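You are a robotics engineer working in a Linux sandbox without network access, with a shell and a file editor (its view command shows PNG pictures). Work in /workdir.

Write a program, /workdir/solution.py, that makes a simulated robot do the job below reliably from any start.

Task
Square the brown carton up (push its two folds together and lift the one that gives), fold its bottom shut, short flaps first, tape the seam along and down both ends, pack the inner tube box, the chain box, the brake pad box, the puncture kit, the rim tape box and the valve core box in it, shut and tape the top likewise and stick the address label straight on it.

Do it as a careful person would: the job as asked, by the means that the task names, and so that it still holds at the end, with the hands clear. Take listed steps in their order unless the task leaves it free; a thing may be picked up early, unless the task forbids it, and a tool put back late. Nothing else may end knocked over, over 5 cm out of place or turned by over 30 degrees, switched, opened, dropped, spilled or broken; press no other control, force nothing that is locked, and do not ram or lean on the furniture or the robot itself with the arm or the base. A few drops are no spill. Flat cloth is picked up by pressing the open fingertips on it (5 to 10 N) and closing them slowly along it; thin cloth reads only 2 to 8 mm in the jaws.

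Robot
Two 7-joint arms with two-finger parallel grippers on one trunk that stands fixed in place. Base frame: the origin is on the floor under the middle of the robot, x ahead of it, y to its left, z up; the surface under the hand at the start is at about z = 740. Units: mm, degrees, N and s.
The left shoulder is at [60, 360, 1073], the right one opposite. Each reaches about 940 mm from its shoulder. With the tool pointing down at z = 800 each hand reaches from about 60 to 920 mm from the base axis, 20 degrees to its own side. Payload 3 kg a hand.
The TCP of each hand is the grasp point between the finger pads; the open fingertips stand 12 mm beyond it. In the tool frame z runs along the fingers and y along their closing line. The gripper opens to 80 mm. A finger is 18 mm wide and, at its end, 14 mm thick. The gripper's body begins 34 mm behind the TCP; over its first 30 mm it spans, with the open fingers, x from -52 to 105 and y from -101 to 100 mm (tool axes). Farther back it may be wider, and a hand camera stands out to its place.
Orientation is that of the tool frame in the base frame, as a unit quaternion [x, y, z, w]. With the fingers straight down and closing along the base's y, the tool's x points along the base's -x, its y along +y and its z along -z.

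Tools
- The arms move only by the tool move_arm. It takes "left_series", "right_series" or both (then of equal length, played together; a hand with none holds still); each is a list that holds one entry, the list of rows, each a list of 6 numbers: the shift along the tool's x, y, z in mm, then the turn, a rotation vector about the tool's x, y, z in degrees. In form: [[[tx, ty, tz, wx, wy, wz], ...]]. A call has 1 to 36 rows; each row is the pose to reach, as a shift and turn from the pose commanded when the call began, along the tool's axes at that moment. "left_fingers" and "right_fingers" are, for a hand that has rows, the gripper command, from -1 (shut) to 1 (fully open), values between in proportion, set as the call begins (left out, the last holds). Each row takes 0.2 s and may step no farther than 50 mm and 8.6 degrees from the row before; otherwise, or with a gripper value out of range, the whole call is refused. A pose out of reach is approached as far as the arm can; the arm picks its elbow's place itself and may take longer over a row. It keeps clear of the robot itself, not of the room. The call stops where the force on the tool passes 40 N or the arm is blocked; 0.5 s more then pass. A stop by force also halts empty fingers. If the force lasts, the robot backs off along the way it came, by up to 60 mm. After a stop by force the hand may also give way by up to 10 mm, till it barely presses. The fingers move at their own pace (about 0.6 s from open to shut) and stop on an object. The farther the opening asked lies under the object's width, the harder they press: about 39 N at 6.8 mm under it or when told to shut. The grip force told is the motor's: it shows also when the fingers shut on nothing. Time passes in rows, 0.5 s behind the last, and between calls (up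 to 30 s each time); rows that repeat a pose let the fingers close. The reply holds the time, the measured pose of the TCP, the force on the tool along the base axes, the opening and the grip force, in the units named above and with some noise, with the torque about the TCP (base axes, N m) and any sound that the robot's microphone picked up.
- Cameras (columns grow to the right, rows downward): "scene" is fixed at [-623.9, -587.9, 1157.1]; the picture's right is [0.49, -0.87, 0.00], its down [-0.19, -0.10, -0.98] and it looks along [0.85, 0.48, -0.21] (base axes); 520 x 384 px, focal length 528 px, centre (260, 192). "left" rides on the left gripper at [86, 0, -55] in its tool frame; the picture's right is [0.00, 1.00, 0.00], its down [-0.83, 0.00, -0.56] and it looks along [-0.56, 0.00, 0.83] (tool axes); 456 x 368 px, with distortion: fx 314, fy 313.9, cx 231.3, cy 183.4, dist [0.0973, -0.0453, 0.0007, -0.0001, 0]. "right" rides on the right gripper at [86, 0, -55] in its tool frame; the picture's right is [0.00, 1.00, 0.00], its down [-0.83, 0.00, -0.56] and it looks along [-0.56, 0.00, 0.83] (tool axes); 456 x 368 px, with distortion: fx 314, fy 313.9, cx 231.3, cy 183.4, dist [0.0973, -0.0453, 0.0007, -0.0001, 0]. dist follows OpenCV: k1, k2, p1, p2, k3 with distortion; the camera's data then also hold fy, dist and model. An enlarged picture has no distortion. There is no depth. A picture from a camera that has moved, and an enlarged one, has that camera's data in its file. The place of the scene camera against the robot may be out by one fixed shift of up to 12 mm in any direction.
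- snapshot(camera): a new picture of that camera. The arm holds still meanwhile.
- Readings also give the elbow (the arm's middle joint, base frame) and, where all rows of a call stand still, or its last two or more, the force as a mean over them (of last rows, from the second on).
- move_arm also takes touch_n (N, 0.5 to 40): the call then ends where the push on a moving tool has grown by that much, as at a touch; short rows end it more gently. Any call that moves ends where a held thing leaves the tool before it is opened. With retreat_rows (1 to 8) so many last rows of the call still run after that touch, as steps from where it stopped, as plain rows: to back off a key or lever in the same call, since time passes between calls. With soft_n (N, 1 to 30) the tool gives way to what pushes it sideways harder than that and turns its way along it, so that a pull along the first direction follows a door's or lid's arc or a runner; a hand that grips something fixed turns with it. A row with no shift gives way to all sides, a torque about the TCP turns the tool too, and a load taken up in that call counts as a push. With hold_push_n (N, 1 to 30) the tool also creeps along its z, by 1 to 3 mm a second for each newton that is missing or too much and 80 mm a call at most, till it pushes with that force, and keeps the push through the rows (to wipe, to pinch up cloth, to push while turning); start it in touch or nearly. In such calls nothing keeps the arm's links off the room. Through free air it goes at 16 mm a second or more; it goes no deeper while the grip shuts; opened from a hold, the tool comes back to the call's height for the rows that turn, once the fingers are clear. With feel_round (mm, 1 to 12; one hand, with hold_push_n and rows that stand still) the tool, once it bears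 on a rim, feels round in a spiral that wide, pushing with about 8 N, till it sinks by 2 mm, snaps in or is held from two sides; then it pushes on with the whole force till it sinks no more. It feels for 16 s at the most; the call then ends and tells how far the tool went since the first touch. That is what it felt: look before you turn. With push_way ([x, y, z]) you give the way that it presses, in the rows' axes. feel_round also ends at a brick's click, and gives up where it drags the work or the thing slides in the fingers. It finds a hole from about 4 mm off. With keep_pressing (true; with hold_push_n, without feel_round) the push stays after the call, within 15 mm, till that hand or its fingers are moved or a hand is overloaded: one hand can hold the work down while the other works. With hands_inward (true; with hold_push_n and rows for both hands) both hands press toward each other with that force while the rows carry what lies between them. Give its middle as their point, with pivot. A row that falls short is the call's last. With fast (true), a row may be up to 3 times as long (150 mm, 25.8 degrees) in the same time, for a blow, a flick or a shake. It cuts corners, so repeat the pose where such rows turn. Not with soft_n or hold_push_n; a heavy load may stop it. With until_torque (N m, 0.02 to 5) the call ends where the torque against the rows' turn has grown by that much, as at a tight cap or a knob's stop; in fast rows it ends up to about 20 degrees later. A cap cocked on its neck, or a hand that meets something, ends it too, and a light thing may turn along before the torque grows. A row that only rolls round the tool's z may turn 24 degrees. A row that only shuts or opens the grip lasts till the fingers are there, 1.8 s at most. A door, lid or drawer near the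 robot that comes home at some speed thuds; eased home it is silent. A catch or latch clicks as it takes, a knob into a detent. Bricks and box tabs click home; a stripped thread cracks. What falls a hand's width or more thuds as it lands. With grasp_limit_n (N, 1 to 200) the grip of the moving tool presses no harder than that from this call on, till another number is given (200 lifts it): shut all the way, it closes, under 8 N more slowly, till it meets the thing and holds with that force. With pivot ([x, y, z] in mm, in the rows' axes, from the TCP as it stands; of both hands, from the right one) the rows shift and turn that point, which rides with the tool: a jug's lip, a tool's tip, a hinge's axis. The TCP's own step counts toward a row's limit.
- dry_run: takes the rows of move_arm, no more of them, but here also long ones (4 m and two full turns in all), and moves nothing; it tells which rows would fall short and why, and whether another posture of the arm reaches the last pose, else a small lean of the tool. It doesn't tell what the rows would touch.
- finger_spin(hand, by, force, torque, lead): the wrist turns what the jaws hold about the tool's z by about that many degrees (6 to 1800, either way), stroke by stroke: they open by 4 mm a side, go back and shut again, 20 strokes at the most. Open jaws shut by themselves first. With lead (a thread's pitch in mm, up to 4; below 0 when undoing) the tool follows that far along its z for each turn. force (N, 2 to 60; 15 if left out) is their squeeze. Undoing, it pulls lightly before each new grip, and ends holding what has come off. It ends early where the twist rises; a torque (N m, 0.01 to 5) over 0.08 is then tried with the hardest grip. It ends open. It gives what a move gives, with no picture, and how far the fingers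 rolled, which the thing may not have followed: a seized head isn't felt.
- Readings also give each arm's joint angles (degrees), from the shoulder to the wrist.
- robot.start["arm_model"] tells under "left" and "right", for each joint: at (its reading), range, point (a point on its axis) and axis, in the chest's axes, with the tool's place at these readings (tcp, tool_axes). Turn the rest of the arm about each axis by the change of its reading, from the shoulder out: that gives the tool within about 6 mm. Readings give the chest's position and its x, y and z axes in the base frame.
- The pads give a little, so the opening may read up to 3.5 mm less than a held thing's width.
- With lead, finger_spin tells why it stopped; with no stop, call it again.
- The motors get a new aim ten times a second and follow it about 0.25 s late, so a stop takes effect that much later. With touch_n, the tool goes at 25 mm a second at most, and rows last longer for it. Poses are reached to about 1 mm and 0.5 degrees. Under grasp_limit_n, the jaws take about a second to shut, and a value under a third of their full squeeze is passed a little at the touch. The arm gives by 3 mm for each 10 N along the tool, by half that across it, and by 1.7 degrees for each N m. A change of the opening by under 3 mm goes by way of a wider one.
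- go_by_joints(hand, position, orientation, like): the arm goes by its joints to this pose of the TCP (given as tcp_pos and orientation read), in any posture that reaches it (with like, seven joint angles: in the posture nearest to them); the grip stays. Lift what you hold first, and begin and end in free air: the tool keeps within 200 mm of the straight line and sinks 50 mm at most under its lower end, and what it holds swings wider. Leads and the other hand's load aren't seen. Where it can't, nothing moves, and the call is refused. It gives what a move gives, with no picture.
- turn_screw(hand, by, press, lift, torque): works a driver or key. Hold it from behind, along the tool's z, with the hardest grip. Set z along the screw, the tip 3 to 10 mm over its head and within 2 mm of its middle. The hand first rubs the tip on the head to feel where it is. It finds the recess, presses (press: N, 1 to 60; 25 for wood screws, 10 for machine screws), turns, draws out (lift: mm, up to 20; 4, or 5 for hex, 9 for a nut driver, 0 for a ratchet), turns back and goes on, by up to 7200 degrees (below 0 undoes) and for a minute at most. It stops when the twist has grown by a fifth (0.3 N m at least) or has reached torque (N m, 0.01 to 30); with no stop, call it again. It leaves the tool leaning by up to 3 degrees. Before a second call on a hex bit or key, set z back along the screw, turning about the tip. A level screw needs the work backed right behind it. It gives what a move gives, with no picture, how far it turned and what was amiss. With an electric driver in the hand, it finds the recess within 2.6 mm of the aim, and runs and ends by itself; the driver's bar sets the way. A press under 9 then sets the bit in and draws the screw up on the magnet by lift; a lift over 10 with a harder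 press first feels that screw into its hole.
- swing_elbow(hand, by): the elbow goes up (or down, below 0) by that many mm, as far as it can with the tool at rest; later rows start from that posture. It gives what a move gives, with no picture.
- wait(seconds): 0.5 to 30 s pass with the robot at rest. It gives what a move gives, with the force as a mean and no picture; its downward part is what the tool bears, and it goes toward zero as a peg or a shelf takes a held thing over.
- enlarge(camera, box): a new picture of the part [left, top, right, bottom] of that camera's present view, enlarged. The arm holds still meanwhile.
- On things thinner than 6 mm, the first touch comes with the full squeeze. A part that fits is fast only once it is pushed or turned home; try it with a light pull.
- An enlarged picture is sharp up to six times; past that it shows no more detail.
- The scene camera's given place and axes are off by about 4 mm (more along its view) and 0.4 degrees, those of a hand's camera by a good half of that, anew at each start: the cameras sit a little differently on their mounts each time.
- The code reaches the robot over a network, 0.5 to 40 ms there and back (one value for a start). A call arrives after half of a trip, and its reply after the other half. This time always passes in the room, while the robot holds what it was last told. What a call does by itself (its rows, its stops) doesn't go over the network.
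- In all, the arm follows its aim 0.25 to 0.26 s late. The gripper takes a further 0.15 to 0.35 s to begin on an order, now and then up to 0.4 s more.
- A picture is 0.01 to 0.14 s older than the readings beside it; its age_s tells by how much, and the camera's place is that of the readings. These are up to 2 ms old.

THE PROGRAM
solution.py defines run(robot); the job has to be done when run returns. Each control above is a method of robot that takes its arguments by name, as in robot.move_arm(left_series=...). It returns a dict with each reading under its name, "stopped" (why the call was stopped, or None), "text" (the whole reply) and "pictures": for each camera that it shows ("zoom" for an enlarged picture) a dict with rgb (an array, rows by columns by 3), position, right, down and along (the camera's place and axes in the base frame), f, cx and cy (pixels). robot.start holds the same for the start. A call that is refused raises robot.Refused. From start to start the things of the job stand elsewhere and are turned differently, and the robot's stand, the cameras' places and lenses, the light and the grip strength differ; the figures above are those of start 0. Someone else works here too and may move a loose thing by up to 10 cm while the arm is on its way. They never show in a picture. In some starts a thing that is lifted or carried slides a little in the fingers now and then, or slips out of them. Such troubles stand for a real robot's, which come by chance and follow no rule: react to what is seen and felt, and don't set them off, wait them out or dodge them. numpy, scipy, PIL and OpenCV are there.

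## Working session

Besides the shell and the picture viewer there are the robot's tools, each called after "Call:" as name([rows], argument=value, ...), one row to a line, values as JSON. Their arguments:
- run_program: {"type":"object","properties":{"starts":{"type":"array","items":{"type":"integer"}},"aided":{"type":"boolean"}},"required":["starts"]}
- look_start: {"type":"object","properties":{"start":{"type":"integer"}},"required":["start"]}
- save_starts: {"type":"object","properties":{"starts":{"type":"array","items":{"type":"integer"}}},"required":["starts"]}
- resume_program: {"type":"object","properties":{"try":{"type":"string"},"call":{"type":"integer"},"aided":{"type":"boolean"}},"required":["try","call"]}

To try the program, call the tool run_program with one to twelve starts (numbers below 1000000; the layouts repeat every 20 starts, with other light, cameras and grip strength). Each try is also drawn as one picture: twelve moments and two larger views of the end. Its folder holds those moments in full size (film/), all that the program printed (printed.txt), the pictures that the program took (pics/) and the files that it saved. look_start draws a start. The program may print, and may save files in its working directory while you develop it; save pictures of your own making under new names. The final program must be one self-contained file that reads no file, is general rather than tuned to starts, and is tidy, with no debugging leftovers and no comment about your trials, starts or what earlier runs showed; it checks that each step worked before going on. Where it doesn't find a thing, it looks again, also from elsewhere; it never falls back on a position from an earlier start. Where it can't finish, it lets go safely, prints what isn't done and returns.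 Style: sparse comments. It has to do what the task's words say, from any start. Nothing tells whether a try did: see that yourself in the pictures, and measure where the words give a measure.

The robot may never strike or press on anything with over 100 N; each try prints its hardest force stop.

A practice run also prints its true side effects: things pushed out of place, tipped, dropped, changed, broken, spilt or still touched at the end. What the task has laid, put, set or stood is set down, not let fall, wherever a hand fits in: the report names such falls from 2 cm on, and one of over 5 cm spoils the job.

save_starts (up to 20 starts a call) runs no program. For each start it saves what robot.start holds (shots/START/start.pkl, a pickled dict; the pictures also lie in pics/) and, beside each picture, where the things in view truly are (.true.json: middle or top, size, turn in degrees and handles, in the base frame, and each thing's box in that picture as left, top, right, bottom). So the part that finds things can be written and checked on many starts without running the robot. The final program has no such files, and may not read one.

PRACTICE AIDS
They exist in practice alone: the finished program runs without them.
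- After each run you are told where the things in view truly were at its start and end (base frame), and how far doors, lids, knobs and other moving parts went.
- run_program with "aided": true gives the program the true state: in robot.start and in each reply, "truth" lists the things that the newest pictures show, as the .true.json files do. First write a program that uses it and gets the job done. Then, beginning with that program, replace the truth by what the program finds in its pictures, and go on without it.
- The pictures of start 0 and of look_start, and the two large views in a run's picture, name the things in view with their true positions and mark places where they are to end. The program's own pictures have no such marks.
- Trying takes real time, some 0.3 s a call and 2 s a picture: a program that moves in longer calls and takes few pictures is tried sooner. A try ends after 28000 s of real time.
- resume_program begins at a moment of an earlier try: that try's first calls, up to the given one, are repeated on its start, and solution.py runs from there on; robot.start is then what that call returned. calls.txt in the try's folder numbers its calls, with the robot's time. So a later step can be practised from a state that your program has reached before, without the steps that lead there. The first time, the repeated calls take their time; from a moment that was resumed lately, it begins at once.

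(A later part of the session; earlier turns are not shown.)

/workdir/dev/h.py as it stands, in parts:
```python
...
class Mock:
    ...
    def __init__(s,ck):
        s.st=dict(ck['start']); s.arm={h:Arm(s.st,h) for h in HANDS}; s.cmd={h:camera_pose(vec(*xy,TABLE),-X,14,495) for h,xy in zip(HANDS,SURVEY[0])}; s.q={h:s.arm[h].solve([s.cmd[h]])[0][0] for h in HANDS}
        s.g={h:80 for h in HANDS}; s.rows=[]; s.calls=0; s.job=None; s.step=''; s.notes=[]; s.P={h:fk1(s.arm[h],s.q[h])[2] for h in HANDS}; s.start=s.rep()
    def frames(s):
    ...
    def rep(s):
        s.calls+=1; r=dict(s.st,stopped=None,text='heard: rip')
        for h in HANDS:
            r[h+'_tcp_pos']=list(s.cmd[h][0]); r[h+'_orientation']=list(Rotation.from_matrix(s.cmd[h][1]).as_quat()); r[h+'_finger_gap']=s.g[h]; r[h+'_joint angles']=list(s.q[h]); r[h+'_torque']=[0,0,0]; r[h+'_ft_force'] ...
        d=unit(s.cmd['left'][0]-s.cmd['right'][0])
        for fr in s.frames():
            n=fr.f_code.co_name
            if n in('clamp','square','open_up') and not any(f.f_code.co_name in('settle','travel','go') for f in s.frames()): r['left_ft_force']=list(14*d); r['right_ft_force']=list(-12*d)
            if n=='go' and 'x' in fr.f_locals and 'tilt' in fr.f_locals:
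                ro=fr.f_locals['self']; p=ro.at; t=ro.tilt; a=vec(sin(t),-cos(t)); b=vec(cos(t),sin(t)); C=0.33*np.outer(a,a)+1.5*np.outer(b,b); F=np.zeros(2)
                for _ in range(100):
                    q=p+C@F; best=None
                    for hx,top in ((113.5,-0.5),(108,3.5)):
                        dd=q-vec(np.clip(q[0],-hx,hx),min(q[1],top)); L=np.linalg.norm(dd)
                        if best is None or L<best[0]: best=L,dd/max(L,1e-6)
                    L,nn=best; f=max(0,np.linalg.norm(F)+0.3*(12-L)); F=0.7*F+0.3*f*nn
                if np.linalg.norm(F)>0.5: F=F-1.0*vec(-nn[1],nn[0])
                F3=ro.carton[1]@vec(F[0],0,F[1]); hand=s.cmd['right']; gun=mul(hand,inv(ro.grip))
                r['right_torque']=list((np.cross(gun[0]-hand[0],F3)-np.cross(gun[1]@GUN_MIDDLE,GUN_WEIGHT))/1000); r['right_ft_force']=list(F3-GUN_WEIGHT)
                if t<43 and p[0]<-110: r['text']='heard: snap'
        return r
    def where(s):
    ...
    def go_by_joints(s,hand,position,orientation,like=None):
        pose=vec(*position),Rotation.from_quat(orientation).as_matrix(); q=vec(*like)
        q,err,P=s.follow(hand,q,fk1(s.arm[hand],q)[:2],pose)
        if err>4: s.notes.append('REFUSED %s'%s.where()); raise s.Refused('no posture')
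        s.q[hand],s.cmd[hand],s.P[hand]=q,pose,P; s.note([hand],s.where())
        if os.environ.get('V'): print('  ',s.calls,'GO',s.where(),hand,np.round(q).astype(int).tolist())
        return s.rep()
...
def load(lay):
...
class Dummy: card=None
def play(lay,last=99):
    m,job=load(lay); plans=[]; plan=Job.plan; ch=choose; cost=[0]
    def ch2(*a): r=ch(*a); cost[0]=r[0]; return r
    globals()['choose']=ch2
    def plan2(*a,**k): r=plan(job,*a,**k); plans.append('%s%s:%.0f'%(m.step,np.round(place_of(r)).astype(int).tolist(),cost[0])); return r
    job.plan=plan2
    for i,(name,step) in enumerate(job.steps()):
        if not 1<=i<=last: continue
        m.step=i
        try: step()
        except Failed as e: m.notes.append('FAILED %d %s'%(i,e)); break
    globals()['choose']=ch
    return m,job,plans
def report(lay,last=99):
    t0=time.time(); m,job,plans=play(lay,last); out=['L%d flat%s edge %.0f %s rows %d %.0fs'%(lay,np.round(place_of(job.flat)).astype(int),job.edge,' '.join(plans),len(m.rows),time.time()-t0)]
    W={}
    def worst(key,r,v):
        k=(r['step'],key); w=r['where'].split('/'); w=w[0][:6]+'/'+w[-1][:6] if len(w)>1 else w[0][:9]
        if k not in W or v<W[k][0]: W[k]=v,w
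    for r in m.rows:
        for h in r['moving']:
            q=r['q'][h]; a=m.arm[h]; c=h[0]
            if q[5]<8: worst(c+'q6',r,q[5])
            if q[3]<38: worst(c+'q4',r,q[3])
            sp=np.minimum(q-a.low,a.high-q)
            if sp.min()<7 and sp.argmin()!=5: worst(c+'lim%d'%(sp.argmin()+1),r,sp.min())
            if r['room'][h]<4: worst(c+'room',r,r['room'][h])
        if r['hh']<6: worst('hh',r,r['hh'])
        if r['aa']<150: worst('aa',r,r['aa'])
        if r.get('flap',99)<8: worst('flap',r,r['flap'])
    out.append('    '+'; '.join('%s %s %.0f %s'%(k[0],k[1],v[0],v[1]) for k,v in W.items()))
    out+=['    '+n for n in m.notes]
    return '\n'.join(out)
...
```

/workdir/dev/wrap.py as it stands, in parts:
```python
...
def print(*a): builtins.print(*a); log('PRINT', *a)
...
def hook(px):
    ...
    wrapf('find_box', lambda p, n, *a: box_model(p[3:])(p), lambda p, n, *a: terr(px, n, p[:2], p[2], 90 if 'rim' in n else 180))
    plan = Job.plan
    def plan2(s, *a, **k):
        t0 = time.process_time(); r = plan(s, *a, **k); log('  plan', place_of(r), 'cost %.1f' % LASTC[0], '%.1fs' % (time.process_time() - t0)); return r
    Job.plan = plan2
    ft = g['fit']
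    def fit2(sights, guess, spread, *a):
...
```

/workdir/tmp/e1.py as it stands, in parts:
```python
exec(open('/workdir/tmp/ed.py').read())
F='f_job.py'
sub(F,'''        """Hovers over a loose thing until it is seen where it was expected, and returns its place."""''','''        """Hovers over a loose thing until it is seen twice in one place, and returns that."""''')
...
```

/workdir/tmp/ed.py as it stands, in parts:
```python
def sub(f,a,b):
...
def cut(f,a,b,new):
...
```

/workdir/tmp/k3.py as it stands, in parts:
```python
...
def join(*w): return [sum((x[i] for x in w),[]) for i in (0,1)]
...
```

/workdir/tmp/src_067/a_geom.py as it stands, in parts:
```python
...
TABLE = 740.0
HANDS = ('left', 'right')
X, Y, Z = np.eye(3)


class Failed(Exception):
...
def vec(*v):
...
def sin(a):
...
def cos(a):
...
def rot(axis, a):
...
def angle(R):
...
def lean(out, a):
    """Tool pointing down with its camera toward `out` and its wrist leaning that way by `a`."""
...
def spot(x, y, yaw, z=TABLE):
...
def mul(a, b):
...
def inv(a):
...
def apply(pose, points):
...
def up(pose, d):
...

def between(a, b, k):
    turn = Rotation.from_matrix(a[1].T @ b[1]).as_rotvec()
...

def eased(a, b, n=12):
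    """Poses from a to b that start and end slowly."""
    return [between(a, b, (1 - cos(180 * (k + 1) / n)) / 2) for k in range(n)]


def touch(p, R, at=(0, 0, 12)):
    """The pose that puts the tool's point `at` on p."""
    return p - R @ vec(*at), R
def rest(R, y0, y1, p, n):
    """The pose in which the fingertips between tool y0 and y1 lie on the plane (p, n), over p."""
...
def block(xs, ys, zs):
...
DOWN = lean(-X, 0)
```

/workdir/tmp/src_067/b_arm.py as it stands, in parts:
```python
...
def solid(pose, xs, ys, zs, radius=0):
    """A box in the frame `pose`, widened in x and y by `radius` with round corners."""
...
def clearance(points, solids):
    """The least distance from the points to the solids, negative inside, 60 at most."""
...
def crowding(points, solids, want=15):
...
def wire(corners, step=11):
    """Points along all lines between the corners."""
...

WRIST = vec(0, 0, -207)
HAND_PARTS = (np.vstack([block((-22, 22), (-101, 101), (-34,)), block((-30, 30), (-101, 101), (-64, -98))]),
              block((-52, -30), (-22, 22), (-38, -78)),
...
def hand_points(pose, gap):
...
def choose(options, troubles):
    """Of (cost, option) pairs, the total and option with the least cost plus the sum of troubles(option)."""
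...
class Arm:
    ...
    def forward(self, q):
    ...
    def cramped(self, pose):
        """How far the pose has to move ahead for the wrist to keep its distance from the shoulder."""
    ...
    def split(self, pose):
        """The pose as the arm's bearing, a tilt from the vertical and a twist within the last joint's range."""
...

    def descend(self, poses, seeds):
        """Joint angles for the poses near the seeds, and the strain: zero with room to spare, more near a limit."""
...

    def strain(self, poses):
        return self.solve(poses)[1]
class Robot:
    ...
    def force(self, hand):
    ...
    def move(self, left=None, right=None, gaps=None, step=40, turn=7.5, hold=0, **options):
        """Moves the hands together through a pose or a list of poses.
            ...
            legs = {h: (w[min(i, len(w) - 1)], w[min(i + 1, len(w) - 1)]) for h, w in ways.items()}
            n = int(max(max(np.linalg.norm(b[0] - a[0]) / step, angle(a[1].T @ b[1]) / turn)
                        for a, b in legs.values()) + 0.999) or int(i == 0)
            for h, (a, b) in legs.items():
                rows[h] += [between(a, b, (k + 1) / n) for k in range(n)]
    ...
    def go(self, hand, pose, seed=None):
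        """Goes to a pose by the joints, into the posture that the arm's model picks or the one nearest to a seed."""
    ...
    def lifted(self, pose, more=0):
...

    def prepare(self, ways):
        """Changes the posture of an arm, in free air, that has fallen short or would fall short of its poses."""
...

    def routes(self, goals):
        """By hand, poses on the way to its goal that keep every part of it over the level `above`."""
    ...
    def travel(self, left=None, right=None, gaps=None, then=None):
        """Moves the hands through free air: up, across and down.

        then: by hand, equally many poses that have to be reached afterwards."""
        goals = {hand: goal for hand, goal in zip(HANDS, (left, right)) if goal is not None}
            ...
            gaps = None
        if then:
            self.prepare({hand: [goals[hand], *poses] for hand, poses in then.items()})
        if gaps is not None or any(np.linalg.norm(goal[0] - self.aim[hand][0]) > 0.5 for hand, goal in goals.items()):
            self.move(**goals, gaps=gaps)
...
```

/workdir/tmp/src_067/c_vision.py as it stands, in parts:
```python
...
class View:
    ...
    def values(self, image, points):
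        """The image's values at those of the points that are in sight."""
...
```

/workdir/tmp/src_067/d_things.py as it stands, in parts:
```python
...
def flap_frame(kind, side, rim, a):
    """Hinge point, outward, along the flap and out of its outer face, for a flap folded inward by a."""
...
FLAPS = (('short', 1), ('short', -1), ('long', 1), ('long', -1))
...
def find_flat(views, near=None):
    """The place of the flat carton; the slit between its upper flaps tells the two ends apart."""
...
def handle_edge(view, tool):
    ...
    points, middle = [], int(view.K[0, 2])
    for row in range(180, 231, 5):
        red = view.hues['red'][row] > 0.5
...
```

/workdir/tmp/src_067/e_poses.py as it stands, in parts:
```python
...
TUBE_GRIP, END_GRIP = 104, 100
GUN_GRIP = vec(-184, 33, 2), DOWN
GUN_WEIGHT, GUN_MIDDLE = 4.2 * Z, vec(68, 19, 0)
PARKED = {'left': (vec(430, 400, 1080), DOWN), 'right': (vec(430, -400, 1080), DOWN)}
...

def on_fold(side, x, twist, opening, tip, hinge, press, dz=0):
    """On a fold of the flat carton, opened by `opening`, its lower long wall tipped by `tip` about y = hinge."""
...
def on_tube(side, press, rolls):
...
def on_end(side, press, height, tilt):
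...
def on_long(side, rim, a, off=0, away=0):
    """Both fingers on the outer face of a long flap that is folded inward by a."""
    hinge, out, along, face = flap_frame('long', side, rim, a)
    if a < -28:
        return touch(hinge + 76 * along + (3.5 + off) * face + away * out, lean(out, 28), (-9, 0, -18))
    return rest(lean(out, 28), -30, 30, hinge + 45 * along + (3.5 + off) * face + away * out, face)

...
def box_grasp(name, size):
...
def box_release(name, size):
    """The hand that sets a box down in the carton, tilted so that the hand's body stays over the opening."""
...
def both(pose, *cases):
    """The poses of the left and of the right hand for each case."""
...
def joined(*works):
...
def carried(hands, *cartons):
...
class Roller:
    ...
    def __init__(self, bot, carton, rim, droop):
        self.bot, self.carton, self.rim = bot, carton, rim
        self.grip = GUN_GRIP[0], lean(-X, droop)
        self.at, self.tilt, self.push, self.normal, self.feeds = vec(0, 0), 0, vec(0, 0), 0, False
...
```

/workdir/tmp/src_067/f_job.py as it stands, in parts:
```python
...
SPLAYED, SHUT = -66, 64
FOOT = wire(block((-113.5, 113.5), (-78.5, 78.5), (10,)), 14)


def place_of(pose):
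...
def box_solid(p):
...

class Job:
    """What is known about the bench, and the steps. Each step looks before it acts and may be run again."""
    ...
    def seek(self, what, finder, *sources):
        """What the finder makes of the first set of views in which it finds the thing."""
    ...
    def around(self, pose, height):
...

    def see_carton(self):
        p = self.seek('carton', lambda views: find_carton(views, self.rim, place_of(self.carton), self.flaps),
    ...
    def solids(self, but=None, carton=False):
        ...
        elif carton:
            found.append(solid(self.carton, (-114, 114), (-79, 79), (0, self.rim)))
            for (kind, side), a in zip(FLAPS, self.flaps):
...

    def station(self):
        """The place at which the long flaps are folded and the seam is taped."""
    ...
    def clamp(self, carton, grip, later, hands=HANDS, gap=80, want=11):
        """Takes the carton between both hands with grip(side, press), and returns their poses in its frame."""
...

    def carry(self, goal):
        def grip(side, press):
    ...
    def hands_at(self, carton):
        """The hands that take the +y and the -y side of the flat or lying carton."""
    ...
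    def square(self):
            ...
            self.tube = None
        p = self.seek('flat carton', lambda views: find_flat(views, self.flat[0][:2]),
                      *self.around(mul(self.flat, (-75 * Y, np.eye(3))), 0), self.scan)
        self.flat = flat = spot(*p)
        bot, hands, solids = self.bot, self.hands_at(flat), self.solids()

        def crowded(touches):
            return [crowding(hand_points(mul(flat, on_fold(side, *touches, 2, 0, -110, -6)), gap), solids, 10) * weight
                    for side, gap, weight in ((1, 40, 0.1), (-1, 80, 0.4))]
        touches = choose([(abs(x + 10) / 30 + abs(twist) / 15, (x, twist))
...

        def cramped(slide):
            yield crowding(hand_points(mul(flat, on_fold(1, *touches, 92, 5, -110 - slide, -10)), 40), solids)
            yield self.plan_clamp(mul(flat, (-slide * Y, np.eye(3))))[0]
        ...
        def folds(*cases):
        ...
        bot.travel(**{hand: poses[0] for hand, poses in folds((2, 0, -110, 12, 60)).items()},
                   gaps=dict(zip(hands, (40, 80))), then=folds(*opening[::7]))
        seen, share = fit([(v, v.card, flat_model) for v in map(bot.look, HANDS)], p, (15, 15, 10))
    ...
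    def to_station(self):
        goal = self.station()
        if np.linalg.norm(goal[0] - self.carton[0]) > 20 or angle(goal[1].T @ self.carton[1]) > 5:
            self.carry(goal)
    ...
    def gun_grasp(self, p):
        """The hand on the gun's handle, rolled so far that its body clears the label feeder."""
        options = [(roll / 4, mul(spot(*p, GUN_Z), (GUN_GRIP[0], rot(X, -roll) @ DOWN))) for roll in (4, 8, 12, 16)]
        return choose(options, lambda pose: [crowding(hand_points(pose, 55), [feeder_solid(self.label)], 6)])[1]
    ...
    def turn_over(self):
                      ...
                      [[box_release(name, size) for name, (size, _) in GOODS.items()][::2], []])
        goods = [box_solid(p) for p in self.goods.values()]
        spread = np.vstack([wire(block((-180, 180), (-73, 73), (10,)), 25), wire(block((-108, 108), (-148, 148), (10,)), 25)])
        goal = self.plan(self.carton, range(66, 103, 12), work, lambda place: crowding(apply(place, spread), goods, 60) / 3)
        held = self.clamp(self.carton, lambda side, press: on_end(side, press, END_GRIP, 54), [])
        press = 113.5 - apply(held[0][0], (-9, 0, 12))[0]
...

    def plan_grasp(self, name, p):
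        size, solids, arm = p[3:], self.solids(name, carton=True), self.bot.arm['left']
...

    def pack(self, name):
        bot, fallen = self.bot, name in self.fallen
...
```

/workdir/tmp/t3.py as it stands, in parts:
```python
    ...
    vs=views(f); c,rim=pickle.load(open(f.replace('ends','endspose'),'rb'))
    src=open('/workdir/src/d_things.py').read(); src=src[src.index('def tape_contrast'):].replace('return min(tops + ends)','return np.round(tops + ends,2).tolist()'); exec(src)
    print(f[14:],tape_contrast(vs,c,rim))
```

View /workdir/tmp/m.png

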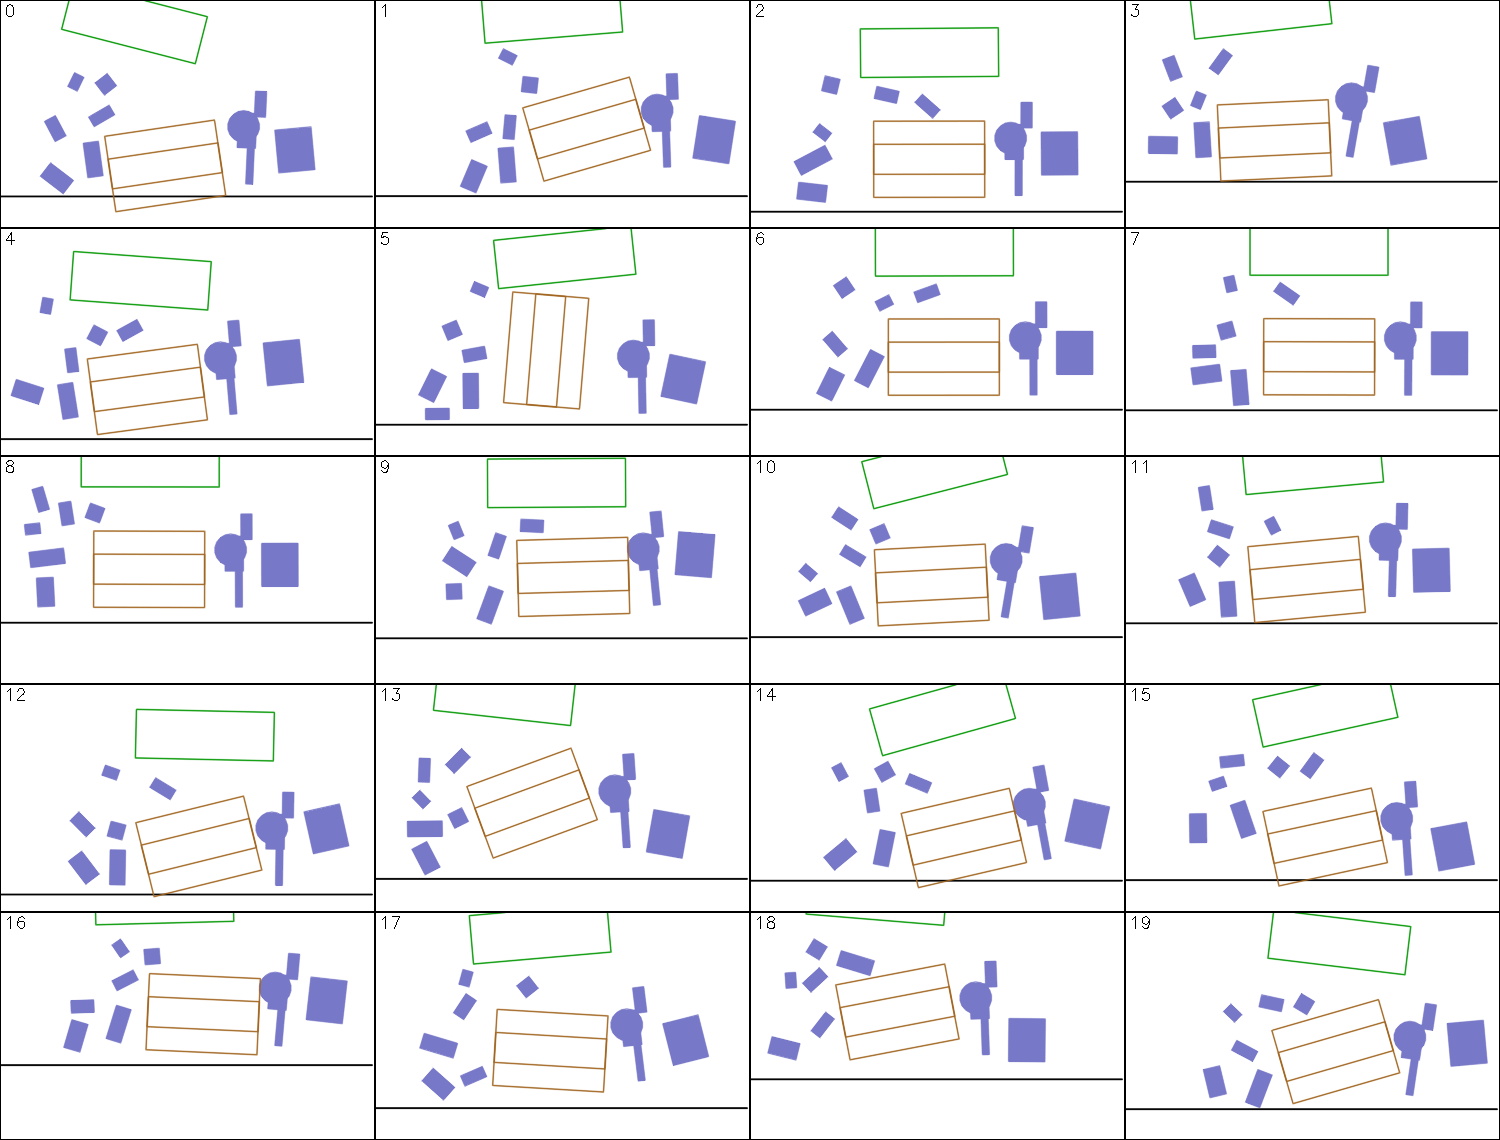

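```bash
cd /workdir; cat tmp/ed.py; cat > tmp/e2.py <<'EOF'
exec(open('/workdir/tmp/ed.py').read())
cut('b_arm.py',"    def descend(self, poses, seeds):","    def strain(self, poses):",'''    def descend(self, poses, seeds, aside=None, steps=22):
        """Joint angles for the poses by the least change from the seeds, as the robot itself picks them, and their strain.

        The strain is zero with room to spare, and grows near a joint's end and near a straight wrist.
        aside: how far the elbow is to stand to the left of its highest place."""
        q = np.clip(np.array(seeds, float), self.low + 1, self.high - 1)
        goal, turn = np.array([p for p, _ in poses]), np.array([R for _, R in poses])
        for _ in range(steps):
            p, R, points, axes = self.forward(q)
            error = np.hstack([(goal - p) / 300, Rotation.from_matrix(turn @ R.transpose(0, 2, 1)).as_rotvec()])
            J = np.concatenate([np.cross(axes, p[:, None] - points) / 300, axes], 2)
            miss = 300 * np.linalg.norm(error, axis=1)
            if aside is not None:
                left = np.cross(Z, points[:, 5] - self.shoulder)
                left /= 900 * np.linalg.norm(left, axis=1, keepdims=True)
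                J = np.dstack([J, np.cross(axes, points[:, 3:4] - points) @ left[..., None] * (np.arange(7) < 3)[:, None]])
                error = np.column_stack([error, np.divide(aside, 900) - ((points[:, 3] - self.shoulder) * left).sum(1)])
            step = (J @ np.linalg.solve(J.transpose(0, 2, 1) @ J + 1e-3 * np.eye(J.shape[2]), error[..., None]))[..., 0]
            step *= 0.35 / np.maximum(np.abs(step).max(1, keepdims=True), 0.35)
            q = np.clip(q + np.degrees(step), self.low + 1, self.high - 1)
        bend = np.hypot(np.maximum(q[:, 5] * cos(q[:, 4]), 0), q[:, 5] * sin(q[:, 4]))
        spare = np.column_stack([q - self.low, self.high - q, (q[:, 3] - 35) / 2, 170 - q[:, 3], bend / 2]).min(1)
        return q, np.maximum(10 - spare, 0) ** 2 / 3 + 8 * np.maximum(miss - 1.5, 0)

    def postures(self, poses, aside=0):
        return self.descend(poses, [(self.sense * b, 0, 0, 120, 0, 60, self.sense * (b - t)) for b, _, t in map(self.split, poses)], aside)

    def solve(self, poses):
        """Joint angles and strain for each pose, with the elbow up where that will do and else swung aside."""
        q, strain = self.postures(poses)
        for aside in (-110, 110):
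            hard = np.flatnonzero(strain > 8)
            if len(hard):
                other, more = self.descend([poses[i] for i in hard], q[hard], aside)
                better = more + 8 < strain[hard]
                q[hard[better]], strain[hard[better]] = other[better], more[better] + 8
        return q, strain

    def follow(self, q, poses):
        """The worst strain on the way through the poses, for each of the postures q at the first one."""
        worst = np.zeros(len(q))
        for a, b in zip(poses, poses[1:]):
            for pose in rows_between(a, b, 40, 7):
                q, strain = self.descend([pose] * len(q), q, steps=4)
                worst = np.maximum(worst, strain)
        return worst

''')
sub('a_geom.py','''def eased(''','''def paces(a, b, step, turn):
    return int(max(np.linalg.norm(b[0] - a[0]) / step, angle(a[1].T @ b[1]) / turn) + 0.999)


def rows_between(a, b, step, turn):
    n = paces(a, b, step, turn)
    return [between(a, b, (k + 1) / n) for k in range(n)]


def eased(''')
sub('b_arm.py','''            n = int(max(max(np.linalg.norm(b[0] - a[0]) / step, angle(a[1].T @ b[1]) / turn)
                        for a, b in legs.values()) + 0.999) or int(i == 0)
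''','''            n = max(paces(a, b, step, turn) for a, b in legs.values()) or int(i == 0)
''')
cut('b_arm.py',"    def prepare(self, ways):","    def routes(self, goals):",'''    def prepare(self, hand, poses):
        """Swings the elbow beforehand, in free air, if the arm would come near its limits on the way through the poses."""
        arm, over = self.arm[hand], self.lifted(self.aim[hand], 30)
        asides = vec(0, -50, 50, -100, 100, -160, 160)
        present = arm.follow([self.reply[hand + '_joint angles']], [self.aim[hand], *poses])[0] + 50 * (hand in self.stuck)
        if present > 5:
            q = arm.postures([over] * len(asides), asides)[0]
            costs = arm.follow(q, [over, *poses]) + np.abs(asides) / 50 + 3
            if costs.min() < present:
                with contextlib.suppress(Short):
                    self.move(**{hand: over})
                    self.go(hand, over, q[costs.argmin()])

''')
sub('b_arm.py','''        if then:
            self.prepare({hand: [goals[hand], *poses] for hand, poses in then.items()})
''','''        for hand, poses in (then or {}).items():
            self.prepare(hand, [goals[hand], *poses])
''')
sub('b_arm.py',"then: by hand, equally many poses that have","then: by hand, poses that have")
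# long flaps
sub('e_poses.py','''    if a < -28:
        return touch(hinge + 76 * along + (3.5 + off) * face + away * out, lean(out, 28), (-9, 0, -18))
    return rest(lean(out, 28), -30, 30,''','''    tilt = 12 if side > 0 else np.interp(a, (0, 60), (28, 42))
    if a < -tilt:
        return touch(hinge + 76 * along + (3.5 + off) * face + away * out, lean(out, tilt), (-9, 0, -18))
    return rest(lean(out, tilt), -30, 30,''')
sub('e_poses.py','''"""Both fingers on the outer face of a long flap that is folded inward by a."""''','''"""Both fingers on the outer face of a long flap that is folded inward by a; the right hand leans to make room."""''')
# gun
sub('e_poses.py',"GUN_GRIP = vec(-184, 33, 2), DOWN","GUN_PITCH = 18  # slanting pads hold the handle over a greater length\nGUN_GRIP = vec(-182, 33, 1), lean(-X, GUN_PITCH)")
sub('e_poses.py',"vec(68, 19, 0)","vec(66, 19, 0)")
sub('e_poses.py',"lean(-X, droop)","lean(-X, GUN_PITCH + droop)")
sub('f_job.py',"rot(X, -roll) @ DOWN","rot(X, -roll) @ GUN_GRIP[1]")
sub('d_things.py',"range(180, 231, 5)","range(85, 126, 5)")
EOF
python3 tmp/e2.py; cat > tmp/a3.py <<'EOF'
exec(open('/workdir/dev/h.py').read().split("if __name__")[0])
m,job=load(1); arm=job.bot.arm['left']
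for pose in (mul(spot(500,0,0),on_tube(1,-18,(-35,-35))),(vec(400,100,900),DOWN),(vec(480,100,1050),DOWN),(vec(330,330,760),DOWN)):
    a=vec(0,-50,50,-100,100,-160,160); q,s=arm.postures([pose]*7,a); P=arm.forward(q)[2]
    for i in range(7): print(a[i],np.round(q[i]).astype(int),'%.1f'%s[i],P[i,3])
    print()
EOF
python3 tmp/a3.py
```

```text
def sub(f,a,b):
    f='/workdir/src/'+f; s=open(f).read(); assert s.count(a)==1,(f,a,s.count(a)); open(f,'w').write(s.replace(a,b))
def cut(f,a,b,new):
    f='/workdir/src/'+f; s=open(f).read(); assert s.count(a)==1,(f,a,s.count(a)); i=s.index(a); j=s.index(b,i+1) if b else len(s); open(f,'w').write(s[:i]+new+s[j:])
0.0 [  18   14    0  145  122   44 -202] 4.0 [ 211.3  310.9 1358.2]
-50.0 [  52   17  -34  146  123   51 -197] 0.0 [ 193.3  262.5 1354.7]
50.0 [ -16   18   33  144  121   36 -208] 26.4 [ 227.9  360.2 1353.1]
-100.0 [  73   24  -54  147  125   59 -192] 0.0 [ 173.8  214.7 1342.5]
100.0 [ -35   25   52  142  121   28 -208] 277.9 [ 243.2  410.2 1338.6]
-160.0 [ -93  -34  114  148  129   68 -186] 0.0 [ 147.6  158.5 1314.7]
160.0 [ 132  -37 -116  140  123   18 -208] 729.0 [ 259.9  471.8 1305.7]

0.0 [ 37  -2   0 151   0  31  37] 0.0 [ 115.3  317.6 1392. ]
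-50.0 [-38  -9  78 151  17  33  25] 0.0 [  82.3  275.  1387.5]
50.0 [113  -9 -78 151 -17  33  50] 0.0 [ 147.8  360.6 1387.5]
-100.0 [-45 -19  86 149  33  37  14] 0.0 [  48.9  233.2 1373.7]
100.0 [119 -19 -86 149 -33  37  61] 0.0 [ 179.3  403.8 1373.7]
-160.0 [-47 -31  89 148  48  44   3] 0.0 [   8.7  184.3 1343.5]
160.0 [122 -31 -89 148 -48  44  71] 0.0 [ 216.   455.5 1343.5]

0.0 [ 32  -8   0 131   0  57  32] 0.0 [  93.1  339.4 1397.2]
-50.0 [-20 -12  50 131  11  58  23] 0.0 [  67.3  295.  1392.9]
50.0 [ 84 -12 -50 131 -11  58  40] 0.0 [ 121.3  382.3 1392.9]
-100.0 [-39 -21  67 130  22  60  15] 0.0 [  43.8  248.8 1379.6]
100.0 [103 -21 -67 130 -22  60  49] 0.0 [ 152.1  423.9 1379.6]
-160.0 [-50 -34  74 129  35  66   5] 0.0 [  19.3  189.9 1348.8]
160.0 [113 -34 -74 129 -35  66  58] 0.0 [ 193.9  472.1 1348.8]

0.0 [  6  14   0 173   0  -8   6] 151.7 [ 216.6  342.5 1359. ]
-50.0 [ 53  19 -26 163  92   8 -63] 11.5 [ 192.4  242.2 1347.3]
50.0 [-41  19  26 163 -92   8  76] 11.5 [ 214.9  445.7 1347.3]
-100.0 [-106  -24  136  163   94   17  -62] 3.5 [ 166.6  199.2 1336.6]
100.0 [ 119  -24 -136  163  -94   17   74] 3.5 [ 199.1  493.3 1336.6]
-160.0 [-91 -33 124 164  97  27 -60] 4.6 [ 131.1  149.7 1312.6]
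160.0 [ 103  -33 -123  164  -97   27   73] 4.6 [ 175.3  549.3 1312.6]
```

```bash
cd /workdir; cat > tmp/e3.py <<'EOF'
exec(open('/workdir/tmp/ed.py').read())
sub('e_poses.py','''def on_fold(''','''def on_flat(side, press):
    return rest(lean(side * Y, 12), -40, 40, vec(0, side * 120 - 75, 8 - press), Z)


def on_fold(''')
sub('f_job.py','''FOOT = wire(block((-113.5, 113.5), (-78.5, 78.5), (10,)), 14)
''','''FOOT = wire(block((-113.5, 113.5), (-78.5, 78.5), (10,)), 14)
FLAT_FOOT, FLAT_MIDDLE = wire(block((-127, 127), (-260, 110), (5,)), 20), (-75 * Y, np.eye(3))
''')
sub('f_job.py','''class Job:''','''def carton_solids(carton, rim, flaps):
    found = [solid(carton, (-114, 114), (-79, 79), (0, rim))]
    for (kind, side), a in zip(FLAPS, flaps):
        hinge, out, along, face = flap_frame(kind, side, rim, a)
        half = 108 if kind == 'long' else 73
        flap = mul(carton, (hinge, np.column_stack([np.cross(along, face), along, face])))
        found.append(solid(flap, (-half, half), (0, 76), (0, 4)))
    return found


class Job:''')
cut('f_job.py',"            found.append(solid(self.carton, (-114, 114), (-79, 79), (0, self.rim)))","    def station(self):",'''            found += carton_solids(self.carton, self.rim, self.flaps)
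        return found

    def best_place(self, places, work, hands=HANDS, more=lambda place: 0):
        """Of (cost, place) pairs, the place at which the hands reach the poses of `work` with the most room."""
        places, solids = sorted(places, key=lambda pair: pair[0])[:400], self.solids()
        strain = sum(self.bot.arm[hand].postures([mul(place, pose) for _, place in places for pose in poses])[1]
                     .reshape(len(places), -1).max(1) for hand, poses in zip(hands, work))
        points = np.vstack([hand_points(pose, 80) for poses in work for pose in poses])

        def troubles(place):
            yield crowding(apply(place, points), solids)
            yield more(place)
        return choose([(cost + extra, place) for (cost, place), extra in zip(places, strain)], troubles)[1]

    def plan(self, now, yaws, work, more=lambda place: 0):
        """A free place on the bench for the standing carton, near `now`."""
        solids = self.solids()
        places = [spot(x, y, yaw) for x in np.arange(max(self.edge + 60, 380), 660, 22) for y in range(-132, 201, 22) for yaw in yaws]
        return self.best_place([(0.01 * np.linalg.norm(place[0] - now[0]) + crowding(apply(place, FOOT), solids, 20)
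                                 + max(0, self.edge + 5 - apply(place, FOOT)[:, 0].min()) / 6, place) for place in places], work, more=more)

    def plan_flat(self):
        """Where the flat carton has to lie for the fingers to get at its folds."""
        solids, middle, places = self.solids(), mul(self.flat, FLAT_MIDDLE), []
        room = np.clip(clearance(apply(self.flat, FLAT_FOOT), solids), 2, 10)
        turns = {side * turn for side in (1, -1) for turn in (0, 6, 12, 18, 26, 36, 48, 62, 78)}
        for dx, dy, turn in itertools.product(range(-90, 91, 18), range(-48, 49, 12), turns):
            place = mul((middle[0] + (dx, dy, 0), rot(Z, turn) @ middle[1]), inv(FLAT_MIDDLE))
            overhang = max(0, self.edge + 40 - apply(place, block((0,), (-260, 110), (0,)))[:, 0].min())
            places.append((4 * any((dx, dy, turn)) + np.hypot(dx, dy) / 50 + abs(turn) / 40 + overhang / 3
                           + crowding(apply(place, FLAT_FOOT), solids, room), place))
        work = joined(both(on_fold, (-10, 0, 2, 0, -110, -7), (-10, 0, 140, 34, -200, 1), (-10, 0, 101, 8, -200, 1)),
                      carried(both(on_tube, (-18, (-30, -30))), (-90 * Y, np.eye(3))))
        return self.best_place(places, work, self.hands_at(self.flat),
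                               lambda place: crowding(np.vstack([apply(pose, FLAT_FOOT) for pose in self.dragged(place)]), solids, room))

    def dragged(self, goal):
        return [mul(between(mul(self.flat, FLAT_MIDDLE), mul(goal, FLAT_MIDDLE), k), inv(FLAT_MIDDLE)) for k in np.linspace(0, 1, 8)]

''')
sub('f_job.py','''    def carry(self, goal):''','''    def drag(self, goal):
        """Slides the flat carton with the fingertips pressed on it."""
        bot, hands, way = self.bot, self.hands_at(self.flat), self.dragged(goal)

        def on(presses, *places):
            return {hand: [mul(place, on_flat(side, press)) for place in places] for hand, side, press in zip(hands, (1, -1), presses)}
        presses = np.zeros(2)
        bot.travel(**{hand: poses[0] for hand, poses in on(presses - 25, self.flat).items()}, gaps=80, then=on(presses, *way))
        for _ in range(3):
            bot.move(**on(presses, self.flat), step=6, hold=2)
            presses += [(6 - bot.force(hand)[2]) / 3.3 for hand in hands]
        bot.move(**on(presses, *way), step=10, turn=3, hold=1)
        self.flat = goal
        bot.move(**on(presses - 30, goal), step=15)

    def carry(self, goal):''')
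cut('f_job.py',"        p = self.seek('flat carton', lambda views: find_flat(views, self.flat[0][:2]),","        bot, hands, solids = self.bot",'''        self.see_flat()
        goal = self.plan_flat()
        if not is_near(goal, self.flat, 5, 3):
            self.drag(goal)
            self.see_flat()
        flat, p = self.flat, place_of(self.flat)
''')
sub('f_job.py','''    def see_carton(self):''','''    def see_flat(self):
        self.flat = spot(*self.seek('flat carton', lambda views: find_flat(views, self.flat[0][:2]),
                                    *self.around(mul(self.flat, FLAT_MIDDLE), 0), self.scan))

    def see_carton(self):''')
sub('a_geom.py','''def between(''','''def is_near(a, b, distance, turn):
    return np.linalg.norm(a[0] - b[0]) < distance and angle(a[1].T @ b[1]) < turn


def between(''')
sub('f_job.py',"if np.linalg.norm(goal[0] - self.carton[0]) > 20 or angle(goal[1].T @ self.carton[1]) > 5:","if not is_near(goal, self.carton, 20, 5):")
sub('f_job.py',"then=folds(*opening[::7]))","then=folds(*opening[::3], *lowering))")
# wrist-centred easing for the gun
cut('a_geom.py',"def eased(","def touch(",'''def eased(a, b, n=12):
    """Hand poses from a to b that start and end slowly, the wrist going straight."""
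    wrist = WRIST, np.eye(3)
    return [mul(between(mul(a, wrist), mul(b, wrist), (1 - cos(180 * (k + 1) / n)) / 2), inv(wrist)) for k in range(n)]


''')
sub('b_arm.py',"WRIST = vec(0, 0, -207)\n","")
sub('a_geom.py',"X, Y, Z = np.eye(3)\n","X, Y, Z = np.eye(3)\nWRIST = -207 * Z\n")
# packing place
cut('f_job.py',"        goods = [box_solid(p) for p in self.goods.values()]","        held = self.clamp(self.carton, lambda side, press: on_end(side, press, END_GRIP, 54)",'''        grasps = [self.grasps(name, p) for name, p in self.goods.items()]

        def in_the_way(place):
            solids = carton_solids(place, rim, [SPLAYED - 6] * 4)
            return sum(choose(options, lambda option: [crowding(option[1], solids, 25)])[0] for options in grasps) / 2
        goal = self.plan(self.carton, range(66, 103, 12), work, in_the_way)
''')
cut('f_job.py',"    def plan_grasp(self, name, p):","    def pack(self, name):",'''    def grasps(self, name, p):
        """The ways to take a box, as (cost, (pose, points that the hand passes)), the carton left aside."""
        size, solids, arm = p[3:], self.solids(name), self.bot.arm['left']
        cases = list(itertools.product((0, 90, 180, 270) if size[0] == size[1] else (90, 270), (0, -8, 8, -15, 15)))
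        poses = [mul((vec(*p[:2], TABLE + size[2] / 2), rot(Z, p[2] + turn) @ rot(Y, roll)), box_grasp(name, size)) for turn, roll in cases]
        strain = arm.strain([up(pose, dz) for pose in poses for dz in (0, 70)]).reshape(-1, 2).max(1)
        points = [np.vstack([hand_points(up(pose, dz), size[1] + 14) for dz in (0, 30, 60, 90)]) for pose in poses]
        return [(abs(roll) / 4 + more + crowding(option[1], solids, 8), option) for (_, roll), more, option in zip(cases, strain, zip(poses, points))]

    def plan_grasp(self, name, p):
        solids, arm = carton_solids(self.carton, self.rim, self.flaps), self.bot.arm['left']
        twist = arm.split(mul(self.carton, box_release(name, p[3:])))[2]
        return choose(self.grasps(name, p), lambda option: [crowding(option[1], solids), abs(arm.split(option[0])[2] - twist) / 200])[1][0]

''')
EOF
python3 tmp/e3.py
python3 - <<'EOF'
s=open('/workdir/dev/h.py').read()
s=s.replace("plans=[]; plan=Job.plan;","plans=[]; plan=Job.best_place;").replace("job.plan=plan2","job.best_place=plan2")
s=s.replace("def plan2(*a,**k): r=plan(job,*a,**k); plans.append('%s%s:%.0f'%(m.step,np.round(place_of(r)).astype(int).tolist(),cost[0])); return r","def plan2(*a,**k):\n        t0=time.time(); r=plan(job,*a,**k); plans.append('%s%s:%.0f'%(m.step,str(np.round(place_of(r)).astype(int).tolist()).replace(' ',''),cost[0])+'(%.0fs)'%(time.time()-t0)*(time.time()-t0>6)); return r")
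s=s.replace("m,job=load(lay); plans","m,job=load(lay); m.flat0=job.flat; plans").replace("np.round(place_of(job.flat)).astype(int),job.edge","np.round(place_of(m.flat0)).astype(int),job.edge")
s=s.replace("            if n=='go' and 'x'","            if n=='drag': r['left_ft_force']=r['right_ft_force']=[0,0,6]; break\n            if n=='go' and 'x'")
s=s.replace("s.q[hand],s.cmd[hand],s.P[hand]=q,pose,P;","s.gos.append('%s%s%s'%(s.step,hand[0],'p'*('prepare' in s.where()))); s.q[hand],s.cmd[hand],s.P[hand]=q,pose,P;").replace("s.notes=[];","s.notes=[]; s.gos=[];")
s=s.replace("for k,v in W.items()))","for k,v in W.items())+' GO '+' '.join(g[:-1] for g in m.gos if g[-1]=='p'))")
open('/workdir/dev/h.py','w').write(s)
EOF
sed -i 's/    plan = Job.plan$/    plan = Job.best_place/; s/    Job.plan = plan2/    Job.best_place = plan2/' dev/wrap.py
time python3 dev/h.py last=2 2>&1 | cut -c1-300
```

```text
L0 flat[388 145   8] edge 297 1[406,121,8]:76 2[468,66,96]:1 rows 262 14s
    1 rroom 3 square; 1 lq6 -22 square; 1 llim3 3 square/travel; 2 lq6 -30 stand_/travel; 2 llim4 5 stand_/prepar GO 1l 1r 1l 1r 2l
L1 flat[500 -12  16] edge 298 1[462,-9,4]:48 2[534,-66,96]:1 rows 263 14s
    1 rroom -3 square/drag GO 1l 1r 1r
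L2 flat[421  99   0] edge 246 1[429,87,-6]:37 2[446,0,96]:0 rows 274 13s
    1 llim3 2 square/travel; 2 rq6 -25 stand_/travel; 2 rlim4 5 stand_/travel GO 1l 1r 1l 1r 2r
L3 flat[480 198   3] edge 346 1[416,162,-3]:49 2[450,132,80]:1 rows 281 14s
    2 rq6 -31 stand_/travel; 2 llim4 7 stand_/prepar GO 1l 1r 1l 1r 2l 2r
L4 flat[404 205   8] edge 248 1[429,205,2]:56 2[468,132,96]:1 rows 260 12s
    1 lq6 8 square GO 1l 1r 1l 1r
L5 flat[618  45 -95] edge 296 1[582,53,-89]:31 2[490,44,88]:0 rows 301 11s
    2 rq6 7 stand_up GO 2r
L6 flat[521  51   0] edge 346 1[485,27,0]:35 2[538,-44,96]:1 rows 270 14s
     GO 1l 1r 1l 1r
L7 flat[522  50   0] edge 344 1[530,37,-6]:10 2[536,-44,96]:0 rows 264 11s
     GO 1r 1r
L8 flat[574 199   0] edge 396 1[582,199,-6]:4 2[566,110,96]:0 rows 254 9s
     GO 2r
L9 flat[547  36   2] edge 344 1[547,48,2]:178 2[514,-44,72]:1 rows 258 12s
     GO 1l
L10 flat[518  91   3] edge 348 1[526,115,-3]:25 2[540,22,96]:0 rows 262 11s
     GO 1l 1r
L11 flat[533  91   5] edge 394 1[551,91,5]:14 2[564,0,72]:0 rows 259 11s
     GO 1l
L12 flat[392  32  14] edge 250 1[416,46,-4]:57 2[446,-44,96]:1 rows 274 14s
    1 rroom -3 square/drag; 1 llim3 4 square/travel; 2 rlim4 3 stand_/prepar GO 1l 1r 1l 1r 2r
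L13 flat[529 168  20] edge 302 1[593,158,-16]:8 2[578,66,88]:0 rows 273 11s
    1 rroom -2 square/drag GO 1l
L14 flat[422 -18  13] edge 296 1[393,-5,7]:92 2[446,-22,96]:1 rows 259 13s
    1 rroom -3 square/drag GO 1l 1r 1l 1r 2r
L15 flat[426  28  12] edge 298 1[423,41,0]:47 2[468,-44,96]:0 rows 273 12s
    1 rroom -3 square/drag; 1 llim3 4 square/travel GO 1l 1r 1l 1r 2r
L16 flat[614  19  -3] edge 441 1[563,42,9]:103 2[545,-66,80]:0 rows 259 12s
     GO 1l
L17 flat[494 112  -3] edge 298 1[512,112,-3]:13 2[512,44,96]:0 rows 259 10s
     GO 1r
L18 flat[604 204  11] edge 394 1[548,193,-1]:14 2[542,88,72]:0 rows 264 11s
    1 rroom -5 square/drag GO 2r
L19 flat[465  -9  16] edge 294 1[471,-6,-2]:61 2[490,-88,96]:0 rows 268 12s
    1 rroom -3 square/drag GO 1l 1r 1r
real	2m1.724s
user	3m42.118s
sys	0m1.633s
```

```bash
cd /workdir; cat > tmp/e4.py <<'EOF'
exec(open('/workdir/tmp/ed.py').read())
sub('e_poses.py',"rest(lean(side * Y, 12), -40, 40, vec(0, side * 120 - 75, 8 - press), Z)","rest(lean(side * Y, 5), -40, 40, vec(0, side * 110 - 75, 8 - press), Z)")
cut('b_arm.py',"    def descend(self, poses, seeds, aside=None, steps=22):","        q = np.clip(np.array(seeds",'''    def descend(self, poses, seeds, aside=None, steps=22, bend=20):
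        """Joint angles for the poses by the least change from the seeds, as the robot itself picks them, and their strain.

        The strain is zero with room to spare; it grows near a joint's end and where the wrist is bent by less than `bend`.
        aside: how far the elbow is to stand to the left of its highest place."""
''')
cut('b_arm.py',"        bend = np.hypot(","        return q, np.maximum(10 - spare",'''        bent = np.hypot(np.maximum(q[:, 5] * cos(q[:, 4]), 0), q[:, 5] * sin(q[:, 4])) if aside is not None else np.abs(q[:, 5])
        spare = np.column_stack([q - self.low, self.high - q, (q[:, 3] - 35) / 2, 172 - q[:, 3], 10 + (bent - bend) / 2]).min(1)
''')
sub('b_arm.py',"q, steps=4)","q, steps=4, bend=10)")
cut('f_job.py',"        work = joined(both(on_fold, (-10, 0, 2, 0, -110, -7)","    def dragged(self, goal):",'''        work = joined(both(on_fold, (-10, 0, 140, 34, -200, 1), (-10, 0, 101, 8, -200, 1)),
                      carried(both(on_tube, (-18, (-30, -30))), (-90 * Y, np.eye(3))))

        def more(place):
            return self.plan_touch(place)[0] + crowding(np.vstack([apply(pose, FLAT_FOOT) for pose in self.dragged(place)]), solids, room)
        return self.best_place(places, work, self.hands_at(self.flat), more)

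    def plan_touch(self, flat):
        """The cost of, and the place and twist for, the fingers at the folds of the flat carton."""
        solids = self.solids()

        def crowded(touches):
            for side, gap, weight in ((-1, 80, 0.5), (1, 40, 0.25)):
                yield crowding(hand_points(mul(flat, on_fold(side, *touches, 2, 0, -110, -6)), gap), solids, 10) * weight
        return choose([(abs(x + 10) / 30 + abs(twist) / 15, (x, twist)) for x in (-40, -25, -10, 15, 40) for twist in (-50, -25, 0, 25, 50)], crowded)

''')
cut('f_job.py',"\n        def crowded(touches):\n            return [","\n        def cramped(slide):","        touches = self.plan_touch(flat)[1]\n")
EOF
python3 tmp/e4.py; time python3 dev/h.py last=2 2>&1 | cut -c1-300
```

```text
L0 flat[388 145   8] edge 297 1[370,133,8]:33 2[468,66,96]:1 rows 259 14s
    1 lq6 -28 square; 1 llim4 2 square/travel; 2 llim4 1 stand_/travel; 2 lq6 -33 stand_/travel GO 1l 1l 1r 2l
    SHORT stand_up/clamp/travel left [369.7 129.6 968.2] q[ 105  -60  -70  174   50  -33 -127]
L1 flat[500 -12  16] edge 298 1[462,-9,4]:23 2[534,-66,96]:1 rows 252 11s
    1 rroom 3 square; 1 lq6 -16 square GO 
L2 flat[421  99   0] edge 246 1[421,99,0]:3 2[424,22,96]:0 rows 222 10s
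    1 rq6 2 square; 1 lq6 4 square; 2 lq6 -7 stand_/travel; 2 llim4 4 stand_/travel GO 1l 2l
L3 flat[480 198   3] edge 346 1[426,162,3]:7 2[450,132,80]:1 rows 259 12s
    1 lq6 -2 square; 1 llim4 6 square/travel; 1 rq6 4 square; 2 llim4 6 stand_/prepar GO 2l
L4 flat[404 205   8] edge 248 1[429,205,2]:11 2[468,132,96]:1 rows 246 12s
    1 lq6 -0 square; 1 rq6 7 square; 2 llim4 4 stand_/travel GO 2l
L5 flat[618  45 -95] edge 296 1[582,77,-89]:12 rows 192 8s
    1 lq4 7 square; 1 llim2 6 square; 1 llim4 1 square; 1 aa 147 square GO 1l
    SHORT square left [630.5  37.8 765.3] q[  20   95   49    7  -31  115 -150]
    SHORT square left [634.2  36.2 831.4] q[  20   90   51    7  -32  120 -149]
    FAILED 1 the left hand fell short of a pose
L6 flat[521  51   0] edge 346 1[555,49,-12]:7 2[538,-44,96]:0 rows 263 10s
     GO 
L7 flat[522  50   0] edge 344 1[522,50,0]:2 2[536,-66,96]:0 rows 212 10s
     GO 
L8 flat[574 199   0] edge 396 1[574,199,0]:1 2[588,88,96]:0 rows 211 9s
     GO 
L9 flat[547  36   2] edge 344 1[554,60,-4]:164(7s) 2[558,0,96]:0 rows 252 15s
     GO 
L10 flat[518  91   3] edge 348 1[518,91,3]:13 2[562,0,96]:0 rows 204 11s
    1 rroom 3 square GO 
L11 flat[533  91   5] edge 394 1[495,79,-7]:5 2[498,22,80]:1 rows 251 11s
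    1 rq6 6 square GO 
L12 flat[392  32  14] edge 250 1[434,46,-4]:21 2[446,-66,96]:0 rows 259 12s
    1 lq6 4 square/drag; 1 rq6 4 square; 2 rlim4 0 stand_/travel; 2 rq6 3 stand_/travel GO 2r
L13 flat[529 168  20] edge 302 1[562,161,-6]:5 2[556,66,96]:0 rows 264 11s
     GO 
L14 flat[422 -18  13] edge 296 1[393,-5,7]:85 2[446,-22,96]:1 rows 249 13s
    1 rq6 5 square/drag; 1 lq6 7 square/drag; 2 lq6 7 stand_/travel GO 1l 2r
L15 flat[426  28  12] edge 298 1[423,41,0]:8 2[468,-44,96]:0 rows 260 12s
    1 lq6 6 square; 1 rq6 5 square; 2 rq6 3 stand_/travel; 2 rlim4 5 stand_/travel GO 2r
L16 flat[614  19  -3] edge 441 1[524,31,-3]:89(9s) 2[545,-22,80]:0 rows 263 18s
     GO 
L17 flat[494 112  -3] edge 298 1[494,112,-3]:0 2[512,44,96]:0 rows 215 10s
     GO 
L18 flat[604 204  11] edge 394 1[558,193,5]:5 2[542,88,72]:0 rows 255 10s
     GO 
L19 flat[465  -9  16] edge 294 1[471,6,-2]:16 2[490,-88,96]:0 rows 258 11s
    1 rroom 3 square GO 
real	1m57.736s
user	3m31.150s
sys	0m1.524s
```

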